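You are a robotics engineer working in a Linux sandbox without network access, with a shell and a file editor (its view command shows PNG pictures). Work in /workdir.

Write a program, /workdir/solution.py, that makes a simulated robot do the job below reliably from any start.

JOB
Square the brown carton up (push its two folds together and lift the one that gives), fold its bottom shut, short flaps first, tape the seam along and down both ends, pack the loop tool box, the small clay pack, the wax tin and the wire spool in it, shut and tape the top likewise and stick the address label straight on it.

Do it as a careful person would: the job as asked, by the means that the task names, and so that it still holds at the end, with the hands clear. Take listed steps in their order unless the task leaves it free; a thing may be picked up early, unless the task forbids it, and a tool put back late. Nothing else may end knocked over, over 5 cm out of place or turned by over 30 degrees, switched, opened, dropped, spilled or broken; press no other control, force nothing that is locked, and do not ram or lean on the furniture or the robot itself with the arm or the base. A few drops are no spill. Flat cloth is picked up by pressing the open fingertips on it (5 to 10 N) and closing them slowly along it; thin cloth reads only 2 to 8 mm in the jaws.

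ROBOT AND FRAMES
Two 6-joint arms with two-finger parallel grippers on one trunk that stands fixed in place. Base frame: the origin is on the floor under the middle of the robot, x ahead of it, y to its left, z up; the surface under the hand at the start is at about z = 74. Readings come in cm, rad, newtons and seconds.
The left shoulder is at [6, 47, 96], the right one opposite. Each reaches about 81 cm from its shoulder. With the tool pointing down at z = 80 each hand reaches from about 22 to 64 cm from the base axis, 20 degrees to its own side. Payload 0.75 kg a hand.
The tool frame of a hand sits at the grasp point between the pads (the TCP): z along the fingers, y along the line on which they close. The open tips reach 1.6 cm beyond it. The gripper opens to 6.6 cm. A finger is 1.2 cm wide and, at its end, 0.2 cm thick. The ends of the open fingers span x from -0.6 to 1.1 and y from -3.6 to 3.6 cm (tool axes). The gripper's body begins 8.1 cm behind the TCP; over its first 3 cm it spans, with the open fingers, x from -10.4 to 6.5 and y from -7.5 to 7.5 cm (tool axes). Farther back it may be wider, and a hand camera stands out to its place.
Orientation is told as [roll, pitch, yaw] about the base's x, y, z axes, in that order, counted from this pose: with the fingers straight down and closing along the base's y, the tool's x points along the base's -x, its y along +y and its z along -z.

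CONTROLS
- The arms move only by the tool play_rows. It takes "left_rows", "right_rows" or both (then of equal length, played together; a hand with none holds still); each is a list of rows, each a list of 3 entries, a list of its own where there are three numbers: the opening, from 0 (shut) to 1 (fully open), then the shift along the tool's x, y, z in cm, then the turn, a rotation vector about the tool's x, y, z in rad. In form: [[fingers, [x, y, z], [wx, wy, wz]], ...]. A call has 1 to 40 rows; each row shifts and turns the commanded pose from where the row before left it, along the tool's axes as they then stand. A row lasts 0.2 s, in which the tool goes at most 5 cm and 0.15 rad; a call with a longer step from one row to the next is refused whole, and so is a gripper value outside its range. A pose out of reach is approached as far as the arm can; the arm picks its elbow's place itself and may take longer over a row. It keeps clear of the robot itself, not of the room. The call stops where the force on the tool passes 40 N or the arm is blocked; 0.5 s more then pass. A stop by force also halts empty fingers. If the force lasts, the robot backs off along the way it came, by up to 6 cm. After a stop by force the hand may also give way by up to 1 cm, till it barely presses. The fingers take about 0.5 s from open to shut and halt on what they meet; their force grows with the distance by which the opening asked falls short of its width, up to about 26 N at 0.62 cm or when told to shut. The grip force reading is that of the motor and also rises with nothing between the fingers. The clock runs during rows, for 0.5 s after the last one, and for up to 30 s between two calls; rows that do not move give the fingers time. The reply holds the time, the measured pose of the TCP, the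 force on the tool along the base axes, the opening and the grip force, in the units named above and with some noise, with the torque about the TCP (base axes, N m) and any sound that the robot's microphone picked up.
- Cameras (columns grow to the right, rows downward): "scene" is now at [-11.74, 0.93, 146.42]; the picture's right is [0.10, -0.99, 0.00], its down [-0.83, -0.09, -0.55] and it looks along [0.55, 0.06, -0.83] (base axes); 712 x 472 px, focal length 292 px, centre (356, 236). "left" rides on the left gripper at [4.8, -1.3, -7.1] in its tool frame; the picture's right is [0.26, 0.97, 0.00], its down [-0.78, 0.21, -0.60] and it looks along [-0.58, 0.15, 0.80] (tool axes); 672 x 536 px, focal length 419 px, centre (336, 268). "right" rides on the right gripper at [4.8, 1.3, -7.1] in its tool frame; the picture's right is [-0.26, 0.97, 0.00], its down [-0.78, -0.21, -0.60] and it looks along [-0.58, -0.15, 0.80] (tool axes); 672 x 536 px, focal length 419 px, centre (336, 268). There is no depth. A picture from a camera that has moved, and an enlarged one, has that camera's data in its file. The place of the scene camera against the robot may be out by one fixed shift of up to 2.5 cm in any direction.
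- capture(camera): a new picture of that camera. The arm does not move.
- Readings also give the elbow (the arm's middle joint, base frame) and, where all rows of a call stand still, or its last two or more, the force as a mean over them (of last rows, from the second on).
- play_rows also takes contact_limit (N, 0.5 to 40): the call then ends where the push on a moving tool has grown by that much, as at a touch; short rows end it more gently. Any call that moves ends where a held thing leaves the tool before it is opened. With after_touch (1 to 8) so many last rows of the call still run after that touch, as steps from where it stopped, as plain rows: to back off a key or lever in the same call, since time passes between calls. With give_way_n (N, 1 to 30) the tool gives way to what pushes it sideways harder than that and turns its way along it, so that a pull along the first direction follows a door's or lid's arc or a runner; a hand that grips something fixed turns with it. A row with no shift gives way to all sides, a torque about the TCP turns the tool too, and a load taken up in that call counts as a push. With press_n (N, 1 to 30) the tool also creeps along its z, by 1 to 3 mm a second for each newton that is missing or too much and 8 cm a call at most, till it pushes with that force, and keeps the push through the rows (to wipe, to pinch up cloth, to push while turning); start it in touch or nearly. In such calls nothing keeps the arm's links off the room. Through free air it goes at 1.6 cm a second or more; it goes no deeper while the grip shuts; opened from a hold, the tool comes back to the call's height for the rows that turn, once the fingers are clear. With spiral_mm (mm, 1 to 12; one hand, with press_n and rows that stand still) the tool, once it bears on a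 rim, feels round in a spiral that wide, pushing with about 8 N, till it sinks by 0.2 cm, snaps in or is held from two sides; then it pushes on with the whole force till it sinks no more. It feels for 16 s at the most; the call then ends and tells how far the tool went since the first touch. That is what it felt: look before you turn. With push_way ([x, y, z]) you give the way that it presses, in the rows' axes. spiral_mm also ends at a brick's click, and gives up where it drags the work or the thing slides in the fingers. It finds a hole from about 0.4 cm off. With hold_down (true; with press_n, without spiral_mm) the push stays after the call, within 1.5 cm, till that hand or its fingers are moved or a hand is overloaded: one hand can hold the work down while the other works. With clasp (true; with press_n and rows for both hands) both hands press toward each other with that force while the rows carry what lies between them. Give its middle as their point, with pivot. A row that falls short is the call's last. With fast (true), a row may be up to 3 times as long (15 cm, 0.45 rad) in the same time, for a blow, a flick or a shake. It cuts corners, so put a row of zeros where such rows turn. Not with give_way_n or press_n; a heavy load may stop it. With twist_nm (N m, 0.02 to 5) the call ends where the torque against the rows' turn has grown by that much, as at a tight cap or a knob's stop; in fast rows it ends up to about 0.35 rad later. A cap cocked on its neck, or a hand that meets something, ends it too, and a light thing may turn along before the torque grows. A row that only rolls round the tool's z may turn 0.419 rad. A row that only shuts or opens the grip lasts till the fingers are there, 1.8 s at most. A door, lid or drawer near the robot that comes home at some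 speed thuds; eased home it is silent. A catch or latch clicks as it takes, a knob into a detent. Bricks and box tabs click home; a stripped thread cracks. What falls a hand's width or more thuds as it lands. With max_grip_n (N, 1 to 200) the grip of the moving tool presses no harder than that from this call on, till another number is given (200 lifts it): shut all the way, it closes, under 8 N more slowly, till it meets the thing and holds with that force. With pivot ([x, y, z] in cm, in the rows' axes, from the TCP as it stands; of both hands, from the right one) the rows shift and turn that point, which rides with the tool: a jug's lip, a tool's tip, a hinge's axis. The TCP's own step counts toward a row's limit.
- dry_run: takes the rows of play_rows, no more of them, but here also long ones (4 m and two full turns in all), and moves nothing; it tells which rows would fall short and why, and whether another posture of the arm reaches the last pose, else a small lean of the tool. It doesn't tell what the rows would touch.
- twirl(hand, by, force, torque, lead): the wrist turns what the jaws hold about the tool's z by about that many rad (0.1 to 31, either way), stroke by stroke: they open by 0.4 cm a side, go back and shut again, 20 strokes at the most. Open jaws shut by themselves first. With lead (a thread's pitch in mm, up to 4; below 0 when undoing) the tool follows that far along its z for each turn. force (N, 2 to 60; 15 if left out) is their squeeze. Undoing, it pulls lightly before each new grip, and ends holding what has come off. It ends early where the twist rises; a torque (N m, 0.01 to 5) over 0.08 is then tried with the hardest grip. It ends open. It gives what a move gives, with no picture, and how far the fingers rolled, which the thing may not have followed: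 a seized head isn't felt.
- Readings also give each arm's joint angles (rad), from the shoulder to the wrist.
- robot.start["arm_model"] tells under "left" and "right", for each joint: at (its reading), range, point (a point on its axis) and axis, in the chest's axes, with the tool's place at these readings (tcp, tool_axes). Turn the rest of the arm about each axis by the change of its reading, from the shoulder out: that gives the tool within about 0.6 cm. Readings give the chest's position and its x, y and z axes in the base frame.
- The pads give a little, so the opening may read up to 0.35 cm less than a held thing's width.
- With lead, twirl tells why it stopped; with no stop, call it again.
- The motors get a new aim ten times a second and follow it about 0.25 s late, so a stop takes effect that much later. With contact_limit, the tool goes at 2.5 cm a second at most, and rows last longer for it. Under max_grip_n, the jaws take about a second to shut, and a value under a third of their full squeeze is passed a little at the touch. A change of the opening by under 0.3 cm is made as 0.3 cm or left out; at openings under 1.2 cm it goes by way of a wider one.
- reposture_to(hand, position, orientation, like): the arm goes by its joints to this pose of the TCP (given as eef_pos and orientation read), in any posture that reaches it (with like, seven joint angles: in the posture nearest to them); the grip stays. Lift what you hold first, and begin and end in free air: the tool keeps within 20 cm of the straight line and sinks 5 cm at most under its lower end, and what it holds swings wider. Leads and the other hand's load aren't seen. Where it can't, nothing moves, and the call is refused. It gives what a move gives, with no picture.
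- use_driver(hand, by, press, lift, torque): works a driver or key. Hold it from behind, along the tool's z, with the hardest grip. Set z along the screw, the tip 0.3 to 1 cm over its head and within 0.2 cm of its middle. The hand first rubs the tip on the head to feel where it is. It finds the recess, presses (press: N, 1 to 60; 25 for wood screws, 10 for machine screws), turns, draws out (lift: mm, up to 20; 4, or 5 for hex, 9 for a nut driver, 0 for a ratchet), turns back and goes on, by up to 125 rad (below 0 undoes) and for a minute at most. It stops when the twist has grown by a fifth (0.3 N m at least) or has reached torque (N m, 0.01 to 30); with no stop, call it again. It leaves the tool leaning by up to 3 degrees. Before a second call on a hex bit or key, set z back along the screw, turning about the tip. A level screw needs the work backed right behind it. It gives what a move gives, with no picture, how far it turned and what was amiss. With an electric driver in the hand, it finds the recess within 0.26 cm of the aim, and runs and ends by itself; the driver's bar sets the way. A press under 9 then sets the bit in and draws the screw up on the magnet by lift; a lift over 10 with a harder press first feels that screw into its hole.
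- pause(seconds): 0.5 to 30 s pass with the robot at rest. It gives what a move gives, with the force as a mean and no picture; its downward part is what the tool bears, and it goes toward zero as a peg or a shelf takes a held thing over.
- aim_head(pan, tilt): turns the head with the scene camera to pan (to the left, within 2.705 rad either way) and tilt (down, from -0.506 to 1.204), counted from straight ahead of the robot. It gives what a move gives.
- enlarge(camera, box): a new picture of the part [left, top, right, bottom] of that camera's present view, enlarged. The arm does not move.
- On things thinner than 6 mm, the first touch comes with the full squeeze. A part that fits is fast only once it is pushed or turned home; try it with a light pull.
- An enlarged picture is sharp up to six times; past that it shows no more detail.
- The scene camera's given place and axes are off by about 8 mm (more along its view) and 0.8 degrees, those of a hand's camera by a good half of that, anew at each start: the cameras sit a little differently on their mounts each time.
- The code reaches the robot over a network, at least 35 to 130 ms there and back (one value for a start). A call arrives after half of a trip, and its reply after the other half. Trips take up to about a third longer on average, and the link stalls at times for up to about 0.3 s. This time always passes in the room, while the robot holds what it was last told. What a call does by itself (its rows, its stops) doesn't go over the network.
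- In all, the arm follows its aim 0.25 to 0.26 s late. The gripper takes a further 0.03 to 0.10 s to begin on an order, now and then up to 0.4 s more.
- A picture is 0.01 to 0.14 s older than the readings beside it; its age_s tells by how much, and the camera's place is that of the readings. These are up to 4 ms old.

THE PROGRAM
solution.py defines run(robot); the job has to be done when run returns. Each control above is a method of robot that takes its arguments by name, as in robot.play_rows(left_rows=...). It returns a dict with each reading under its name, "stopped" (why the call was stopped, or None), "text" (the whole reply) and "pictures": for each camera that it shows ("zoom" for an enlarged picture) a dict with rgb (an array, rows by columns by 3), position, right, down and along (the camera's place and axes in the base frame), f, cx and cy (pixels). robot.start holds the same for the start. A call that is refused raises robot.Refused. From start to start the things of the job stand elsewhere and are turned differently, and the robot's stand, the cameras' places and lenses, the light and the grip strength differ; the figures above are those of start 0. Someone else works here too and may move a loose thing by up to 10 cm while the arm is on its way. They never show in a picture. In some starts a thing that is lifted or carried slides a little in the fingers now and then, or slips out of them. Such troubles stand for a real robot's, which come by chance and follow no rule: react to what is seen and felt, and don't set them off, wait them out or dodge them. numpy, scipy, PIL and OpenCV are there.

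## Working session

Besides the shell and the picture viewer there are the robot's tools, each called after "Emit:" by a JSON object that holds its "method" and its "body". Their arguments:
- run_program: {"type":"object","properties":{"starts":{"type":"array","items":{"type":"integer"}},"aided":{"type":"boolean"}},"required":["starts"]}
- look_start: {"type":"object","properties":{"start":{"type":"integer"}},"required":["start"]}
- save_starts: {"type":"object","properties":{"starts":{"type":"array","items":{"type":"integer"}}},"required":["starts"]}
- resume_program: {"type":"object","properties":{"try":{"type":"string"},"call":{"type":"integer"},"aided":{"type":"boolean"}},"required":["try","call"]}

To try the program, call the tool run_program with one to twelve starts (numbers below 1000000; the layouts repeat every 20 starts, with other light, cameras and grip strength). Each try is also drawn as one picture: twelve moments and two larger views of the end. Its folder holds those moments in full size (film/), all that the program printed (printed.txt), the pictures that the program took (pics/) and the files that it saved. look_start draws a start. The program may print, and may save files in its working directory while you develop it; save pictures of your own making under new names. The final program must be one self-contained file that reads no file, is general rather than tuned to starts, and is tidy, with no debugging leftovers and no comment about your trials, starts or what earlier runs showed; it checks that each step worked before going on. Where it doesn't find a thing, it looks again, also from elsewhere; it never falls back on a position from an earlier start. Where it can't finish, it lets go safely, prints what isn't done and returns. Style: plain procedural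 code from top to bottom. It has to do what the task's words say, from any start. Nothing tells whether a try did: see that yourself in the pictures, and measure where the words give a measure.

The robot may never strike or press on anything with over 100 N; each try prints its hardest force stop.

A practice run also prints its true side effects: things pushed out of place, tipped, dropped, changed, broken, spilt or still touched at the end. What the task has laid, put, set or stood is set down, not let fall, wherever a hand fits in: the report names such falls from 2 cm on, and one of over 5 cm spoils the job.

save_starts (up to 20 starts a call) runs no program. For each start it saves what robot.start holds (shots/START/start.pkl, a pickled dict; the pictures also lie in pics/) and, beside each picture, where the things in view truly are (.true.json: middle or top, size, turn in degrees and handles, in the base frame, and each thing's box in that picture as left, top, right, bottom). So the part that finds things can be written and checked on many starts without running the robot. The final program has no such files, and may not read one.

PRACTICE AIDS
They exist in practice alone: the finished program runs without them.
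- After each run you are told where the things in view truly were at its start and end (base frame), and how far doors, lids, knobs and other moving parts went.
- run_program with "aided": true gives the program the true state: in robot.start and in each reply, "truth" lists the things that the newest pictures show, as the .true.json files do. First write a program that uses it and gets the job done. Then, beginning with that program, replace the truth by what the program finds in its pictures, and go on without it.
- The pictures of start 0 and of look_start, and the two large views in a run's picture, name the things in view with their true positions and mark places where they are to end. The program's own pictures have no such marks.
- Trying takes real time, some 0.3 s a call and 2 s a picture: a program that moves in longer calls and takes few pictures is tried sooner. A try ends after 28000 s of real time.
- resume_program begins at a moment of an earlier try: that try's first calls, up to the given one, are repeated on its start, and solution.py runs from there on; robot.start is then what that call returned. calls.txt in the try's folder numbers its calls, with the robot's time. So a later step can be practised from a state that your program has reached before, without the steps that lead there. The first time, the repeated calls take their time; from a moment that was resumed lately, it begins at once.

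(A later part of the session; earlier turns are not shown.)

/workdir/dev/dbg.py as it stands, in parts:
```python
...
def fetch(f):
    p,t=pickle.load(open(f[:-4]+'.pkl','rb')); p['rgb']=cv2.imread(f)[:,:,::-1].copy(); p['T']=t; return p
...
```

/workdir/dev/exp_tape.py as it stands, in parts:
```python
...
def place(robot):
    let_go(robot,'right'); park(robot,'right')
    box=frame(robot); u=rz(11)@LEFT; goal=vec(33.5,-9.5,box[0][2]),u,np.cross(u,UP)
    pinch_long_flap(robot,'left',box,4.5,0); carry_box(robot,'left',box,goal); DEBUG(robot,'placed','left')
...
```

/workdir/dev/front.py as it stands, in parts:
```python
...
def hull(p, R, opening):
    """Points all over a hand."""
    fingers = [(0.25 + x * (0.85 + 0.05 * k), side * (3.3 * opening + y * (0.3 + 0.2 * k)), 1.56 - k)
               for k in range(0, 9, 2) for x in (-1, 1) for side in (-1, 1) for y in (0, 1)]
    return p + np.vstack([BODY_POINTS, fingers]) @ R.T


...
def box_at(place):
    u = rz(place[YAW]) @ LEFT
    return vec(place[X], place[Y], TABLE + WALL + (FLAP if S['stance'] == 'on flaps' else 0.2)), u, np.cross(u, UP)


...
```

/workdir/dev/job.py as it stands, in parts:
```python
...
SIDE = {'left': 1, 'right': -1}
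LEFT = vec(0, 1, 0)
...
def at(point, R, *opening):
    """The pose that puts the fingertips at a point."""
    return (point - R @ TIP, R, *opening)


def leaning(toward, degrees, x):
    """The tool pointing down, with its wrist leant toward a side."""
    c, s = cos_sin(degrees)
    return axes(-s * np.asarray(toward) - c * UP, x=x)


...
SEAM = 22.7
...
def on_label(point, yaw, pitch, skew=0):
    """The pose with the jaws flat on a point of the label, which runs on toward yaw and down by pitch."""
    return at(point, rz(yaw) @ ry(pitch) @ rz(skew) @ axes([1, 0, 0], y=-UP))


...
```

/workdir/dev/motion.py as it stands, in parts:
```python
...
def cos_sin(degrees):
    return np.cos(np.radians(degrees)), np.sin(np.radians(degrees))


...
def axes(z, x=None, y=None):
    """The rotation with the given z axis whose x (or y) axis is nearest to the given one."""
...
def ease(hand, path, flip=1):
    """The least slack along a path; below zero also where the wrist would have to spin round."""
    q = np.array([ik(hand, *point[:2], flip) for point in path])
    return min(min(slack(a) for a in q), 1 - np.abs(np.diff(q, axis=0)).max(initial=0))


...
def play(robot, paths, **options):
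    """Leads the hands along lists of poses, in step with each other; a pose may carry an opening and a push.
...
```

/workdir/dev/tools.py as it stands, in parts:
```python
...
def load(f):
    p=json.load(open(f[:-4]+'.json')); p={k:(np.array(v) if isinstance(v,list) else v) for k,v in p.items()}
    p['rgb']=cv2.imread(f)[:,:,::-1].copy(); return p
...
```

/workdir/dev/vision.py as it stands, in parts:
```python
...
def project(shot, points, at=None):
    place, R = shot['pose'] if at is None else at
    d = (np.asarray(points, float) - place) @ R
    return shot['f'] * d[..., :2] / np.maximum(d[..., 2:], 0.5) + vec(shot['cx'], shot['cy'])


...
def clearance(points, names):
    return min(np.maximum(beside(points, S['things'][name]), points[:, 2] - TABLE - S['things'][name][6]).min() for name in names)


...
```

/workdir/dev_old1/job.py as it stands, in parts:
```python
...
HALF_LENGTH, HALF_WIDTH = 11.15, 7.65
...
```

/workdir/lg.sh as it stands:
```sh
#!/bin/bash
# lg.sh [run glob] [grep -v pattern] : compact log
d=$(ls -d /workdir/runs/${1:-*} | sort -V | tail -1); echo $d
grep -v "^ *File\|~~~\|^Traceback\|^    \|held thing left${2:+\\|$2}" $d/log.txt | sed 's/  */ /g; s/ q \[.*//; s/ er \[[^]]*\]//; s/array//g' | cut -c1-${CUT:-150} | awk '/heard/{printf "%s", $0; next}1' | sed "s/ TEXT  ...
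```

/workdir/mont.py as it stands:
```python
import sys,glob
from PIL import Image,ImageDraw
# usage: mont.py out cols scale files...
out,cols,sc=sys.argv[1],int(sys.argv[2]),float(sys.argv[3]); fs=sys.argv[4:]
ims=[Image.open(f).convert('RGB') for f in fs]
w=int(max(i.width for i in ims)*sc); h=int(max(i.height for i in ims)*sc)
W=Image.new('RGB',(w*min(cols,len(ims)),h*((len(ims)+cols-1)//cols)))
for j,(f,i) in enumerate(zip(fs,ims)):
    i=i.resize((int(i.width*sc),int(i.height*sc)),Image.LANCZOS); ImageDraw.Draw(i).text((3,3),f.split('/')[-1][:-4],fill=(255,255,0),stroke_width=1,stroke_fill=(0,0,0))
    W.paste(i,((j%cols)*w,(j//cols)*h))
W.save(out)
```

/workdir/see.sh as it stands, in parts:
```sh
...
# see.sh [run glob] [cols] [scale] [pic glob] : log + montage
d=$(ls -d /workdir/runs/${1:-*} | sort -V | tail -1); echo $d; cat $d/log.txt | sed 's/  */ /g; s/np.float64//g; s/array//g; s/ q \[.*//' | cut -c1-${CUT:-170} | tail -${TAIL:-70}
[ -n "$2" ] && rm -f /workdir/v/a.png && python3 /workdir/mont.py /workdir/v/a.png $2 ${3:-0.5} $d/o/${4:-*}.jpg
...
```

Emit:
{"method": "resume_program", "body": {"try": "105_start6", "call": 278, "aided": true}}

```text
start 6: the program ran to its end; ended at 679 s after 28 calls; force stops 0; side effects: none; picture: runs/107_start6/film.png
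truly, at the start (base frame, cm): brown carton middle [43.0, -10.7, 74.2], turned -80.0 degrees; loop tool box middle [42.2, 18.3, 75.2], turned 100.0 degrees; brown carton inside top [38.9, -11.4, 81.8], turned -80.0 degrees; small clay pack middle [31.9, 14.1, 75.6], turned -54.0 degrees; wax tin middle [39.5, 36.2, 75.3], turned -137.0 degrees; wire spool middle [30.4, 30.6, 75.7], turned 36.0 degrees; address label middle [55.0, 20.1, 81.5], turned -83.0 degrees; brown carton left bottom flap middle [34.3, -8.7, 74.8], turned to 0.0 degrees (shut 90.0, open 0.0); lid middle [41.0, 47.5, 84.6], turned -90.0 degrees; brown carton front bottom flap middle [34.5, -12.2, 74.2], turned to 0.0 degrees (shut 90.0, open 0.0); brown carton left wall middle [42.4, -7.2, 74.8], turned to 2.0 degrees (shut 90.0, open 0.0); brown carton left top flap middle [50.5, -5.8, 74.8], turned to 0.0 degrees (shut 90.0, open 0.0); brown carton front top flap middle [51.5, -9.2, 74.2], turned to 0.0 degrees (shut 90.0, open 0.0); shellac tub middle [41.0, 47.5, 79.4], turned -90.0 degrees; brown carton back bottom flap middle [37.1, -27.0, 75.1], turned to 0.0 degrees (shut 90.0, open 0.0); brown carton back wall middle [45.6, -25.5, 75.1], turned to 178.0 degrees (shut 90.0, open 0.0)
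truly, at the end (base frame, cm): brown carton middle [25.5, -12.3, 86.4], turned -80.0 degrees; loop tool box middle [42.2, 18.3, 75.2], turned 100.0 degrees; brown carton inside top [33.0, -11.0, 90.6], turned -80.0 degrees; small clay pack middle [51.9, 32.7, 75.6], turned -1.0 degrees; wax tin middle [39.5, 36.2, 75.3], turned -137.0 degrees; wire spool middle [30.4, 30.6, 75.7], turned 36.0 degrees; address label middle [55.0, 20.1, 81.5], turned -83.0 degrees; lid middle [41.0, 47.5, 84.6], turned -90.0 degrees; lid middle [41.0, -67.0, 84.6], turned -90.0 degrees; shellac tub middle [41.0, 47.5, 79.4], turned -90.0 degrees; clay slip tub middle [41.0, -67.0, 79.4], turned -90.0 degrees; brown carton right wall middle [35.1, -22.1, 86.4], turned to 88.7 degrees (shut 90.0, open 0.0); red tape gun middle [45.0, -43.1, 76.9], turned 5.0 degrees; brown carton right bottom flap middle [34.5, -18.4, 90.2], turned to 100.0 degrees (shut 90.0, open 0.0)
truly, parts that move: brown carton left bottom flap turns from 90 (shut) to 0 (open) degrees: 0 at the start, 0 to 96.5 on the way, 95.9 at the end; brown carton front bottom flap turns from 90 (shut) to 0 (open) degrees: 0 at the start, 0 to 90.6 on the way, 90.5 at the end; brown carton left wall turns from 90 (shut) to 0 (open) degrees: 2 at the start, 2 to 88.7 on the way, 88.7 at the end; brown carton left top flap turns from 90 (shut) to 0 (open) degrees: 0 at the start, 0 to 0 on the way, -0 at the end; brown carton front top flap turns from 90 (shut) to 0 (open) degrees: 0 at the start, 0 to 1 on the way, 1 at the end; brown carton back bottom flap turns from 90 (shut) to 0 (open) degrees: 0 at the start, 0 to 90.8 on the way, 90.7 at the end; brown carton back wall turns from 90 (shut) to 0 (open) degrees: 178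 at the start, 91.3 to 178 on the way, 91.3 at the end; brown carton back top flap turns from 90 (shut) to 0 (open) degrees: 0.3 at the start, 0.3 to 0.3 on the way, 0.3 at the end
```

```bash
cd /workdir; ./lg.sh '' 'there\|width\|grasp\|err'; d=$(ls -d runs/* | sort -V | tail -1); rm v/a.png; python3 mont.py v/a.png 3 0.5 $d/o/*_end.jpg
```

```text
/workdir/runs/107_start6
 [279] rip[279] tape [22.4 1.2 24. ] r [22.4 -0.1 2. ] F [ 0. -8. 7.] L [-2. 2. 13.] w 2.19 None
[281] tape [24.8 0. 44. ] r [25.2 0. 1.8] F [ -0. -14. -5.] L [-2. 2. 13.] w 2.18 None
[282] tape [24.6 -1.5 51. ] r [24.8 0.1 -0.1] F [ -1. -15. -6.] L [-3. 2. 14.] w 2.18 None
[283] tape [24.4 -2. 54. ] r [24.7 -0.1 -1.2] F [ -0. -13. -4.] L [-2. 1. 13.] w 2.18 None
 [285] rip[285] tape wall r [24.2 0.2 -5.1] F [-1. 6. -1.] L [ 2. -2. 21.] w 2.58 None
[286] tape cut r [25.7 0.2 -5.1] F [ 0. 16. -1.] L [ 2. -2. 20.] w 2.64 None
 [287] snap[287] tape up r [26.8 -0. 7. ] F [ 2. 10. -3.] L [ 2. -2. 20.] w 2.19 None
[288] tape back r [-8.1 -0.3 7.1] F [ 5. 2. -3.] L [ 1. -1. 20.] w 2.18 None
[298] carton [ 33.9 -10.8 11.6 -1.3 90. 90. 90. 90. ] 0.58 0.99 rb100
== done tape_b call 306 t 679.1
```

View /workdir/v/a.png

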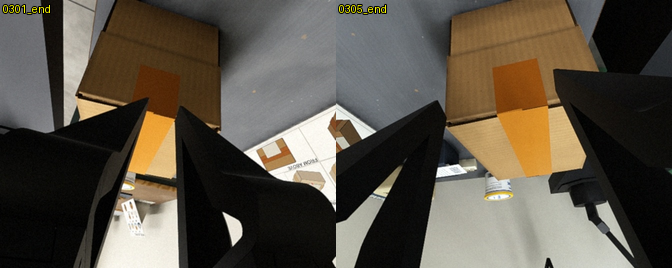

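```bash
cd /workdir
sed -n '/^HOLD = /,/^def quarter_turn/p' dev/job.py | sed -n '40,150p'; ls runs | tail -3
```

```text
def roller_pose(box, along, height, lean, ahead=0, down=0, twist=0):
    """The pose that puts the roller's axis at a place measured from the seam's right end, and its push ahead and down.

    Twist is the angle by which the hand is turned ahead of the gun, whose handle levers the jaws open under load."""
    c, u, w = box
    R = axes(w, x=np.array(cos_sin(lean)) @ [UP, u]) @ ry(-4)
    return c + (along - SEAM / 2) * u + (height + 0.2) * UP - R @ ROLLER, R @ rz(twist), 0, ahead * u - down * UP


def pried():
    return np.clip(35 * (width('right') - S['handle'] - 0.03), 0, 25)


def roller_place(box, twist):
    """Where the roller is: along the seam, beside it and above it."""
    (c, u, w), (p, R) = box, pose('right')
    return np.array([u, w, UP]) @ (p + R @ rz(-twist) @ ROLLER - c) + vec(SEAM / 2, 0, -0.2)


def roll_on(robot, box, keys, count=5):
    """Leads the roller from key to key, offset by what the soft arm has been straying."""
    drift = S['drift'] @ [box[1], box[2], UP]
    if play(robot, {'right': [(p + drift, *rest) for p, *rest in (roller_pose(box, *key) for key in through(keys, count))]}):
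        raise Snag


def roll(robot, box, keys):
    """Rolls the gun over the top in short pieces, steering by the readings."""
    for a, b in zip(keys, keys[1:]):
        stops = np.linspace(a, b, 1 + int(np.ceil(max(abs(b[0] - a[0]) / 2.5, abs(b[2] - a[2]) / 12))))
        for start, (along, height, *rest) in zip(stops, stops[1:]):
            roll_on(robot, box, [(*start, pried()), (along, height, *rest, pried())])
            error = vec(along, 0, height) - roller_place(box, pried())
            S['drift'][:2] = np.clip(S['drift'] + 0.6 * error, -1.5, 1.5)[:2]
            DEBUG(robot, 'tape', vec(along, height, rest[0]))
            if error[0] > 3.5:
                raise Snag


SEAM = 22.7


class Snag(Failure):
    pass


def hold_far_flap(robot, box):
    """Bears on the carton with the left hand, beside the gun's way."""
    c, u, w = box
    side = unit(w + u)
    R = leaning(side, 58, side)
    approach(robot, 'left', *at(c + 5.5 * w + 7.5 * u + 1.8 * UP, R), 0.25, 7 * UP + 3 * u)
    shift(robot, 'left', -1.0 * UP, step=0.5)
    press(robot, 'left', -12 * UP)


def tape_first_half(robot, box):
    """Lays tape up the right wall and onto the seam, while the left hand holds the flaps."""
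    move(robot, 'right', *roller_pose(box, -3.2, -5.5, -32)[:2])
    settle(robot, 'right')
    S.update(drift=np.zeros(3), handle=width('right'))
    S['right']['trim'] = np.zeros(6)
    steer(robot, box, [(-3.2, -5.5, -32), (-2.25, -4.5, -32), (-1.55, -4.5, -32)])
    S['drift'][0] = 0
    roll_on(robot, box, [(-1.55, -4.5, -32, 0, 0, 0), (-1.25, -4.2, -32, 6, 0, 7), (-1.25, -2.1, -32, 6, 0, 11), (-1.25, 0, -32, 6, 0, 15),
                         (-1.25, 3, -32, 3, 0, 15)], 4)
    DEBUG(robot, 'tape', 'wall')
    S['drift'][2] = 0
    roll_on(robot, box, [(-1.25, 3, -32, 3, 0, 15), (0, 3, -32, 0, 0, pried() / 2), (2.5, 2.8, -15, 0, 0, 0)])
    DEBUG(robot, 'tape', 'air')
    roll_on(robot, box, [(2.5, 2.8, -15, 0, 0, pried()), (2.5, 1.25, -8, 0, 14, pried())])
    DEBUG(robot, 'tape', 'down')
    roll(robot, box, [(2.5, 1.25, -8, 0, 14), (4.5, 1.25, 5, 0, 14), (9, 1.25, 10, 0, 14)])


def steer(robot, box, keys):
    """Leads the roller through the air, from key to key, taking up its straying at each."""
    for a, b in zip(keys, keys[1:]):
        roll_on(robot, box, [a, b])
        S['drift'] = np.clip(S['drift'] + 0.7 * (vec(b[0], 0, b[1]) - roller_place(box, 0)), -2.5, 2.5)
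        DEBUG(robot, 'tape', vec(*b))


def tape_second_half(robot, box):
    """Lays tape along the rest of the seam."""
    roll(robot, box, [(9, 1.25, 10, 0, 14), (20, 1.25, 15, 0, 14)])
    S['top'] = roller_place(box, 0)[2] - 1.25


def tape_last_wall(robot, box):
    """Takes the tape round the left edge and down the wall, and tips the gun back onto its blade."""
    roll(robot, box, [(20, 1.25, 15, 0, 14), (SEAM - 0.3, 1.25, 24, 0, 14)])
    c, u, w = box
    box, wall, S['drift'][0] = (c + S['top'] * UP, u, w), SEAM + 1.25, 0
    lean = max([44] + [lean for lean in range(45, 55) if ease('right', [roller_pose(box, wall + 0.5, -5.7, lean)]) > 0.04])
    roll_on(robot, box, [(SEAM - 0.3, 1.25 - S['top'], 24, 0, 14), (SEAM + 1.5, 1.25, 36, 0, 0)])
    steer(robot, box, [(SEAM + 1.5, 1.25, 36), (wall + 0.9, 0, 44), (wall + 0.7, -1.5, lean - 3), (wall + 0.5, -2, lean)])
    press(robot, 'left', -HOLD * UP, 3)
    roll_on(robot, box, [(wall + 0.5, -2, lean, 0, 0, 0), (wall, -2.4, lean, -5, 0, -5), (wall, -4, lean, -5, 0, -9), (wall, -5.7, lean, -5, 0, -13)], 4)
    DEBUG(robot, 'tape', 'wall')
    roll_on(robot, box, [(wall, -5.7, lean, -5, 0, -13), (wall + 0.3, -5.7, 32, -2, 0, -11)], 6)
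    DEBUG(robot, 'tape', 'cut')
    roll_on(robot, box, [(wall + 0.3, -5.7, 32, -2, 0, -11), (wall + 3, -4, 22, 0, 0, 0), (wall + 4, 1, 10, 0, 0, 0), (wall + 3, 7, 0, 0, 0, 0)])
    DEBUG(robot, 'tape', 'up')
    roll_on(robot, box, [(wall + 3, 7, 0), (SEAM / 2, 8, 0), (0, 8, 0), (-8, 7, -15)])
    DEBUG(robot, 'tape', 'back')


def quarter_turn(robot, place, u, start):
105_start6
106_start6
107_start6
```

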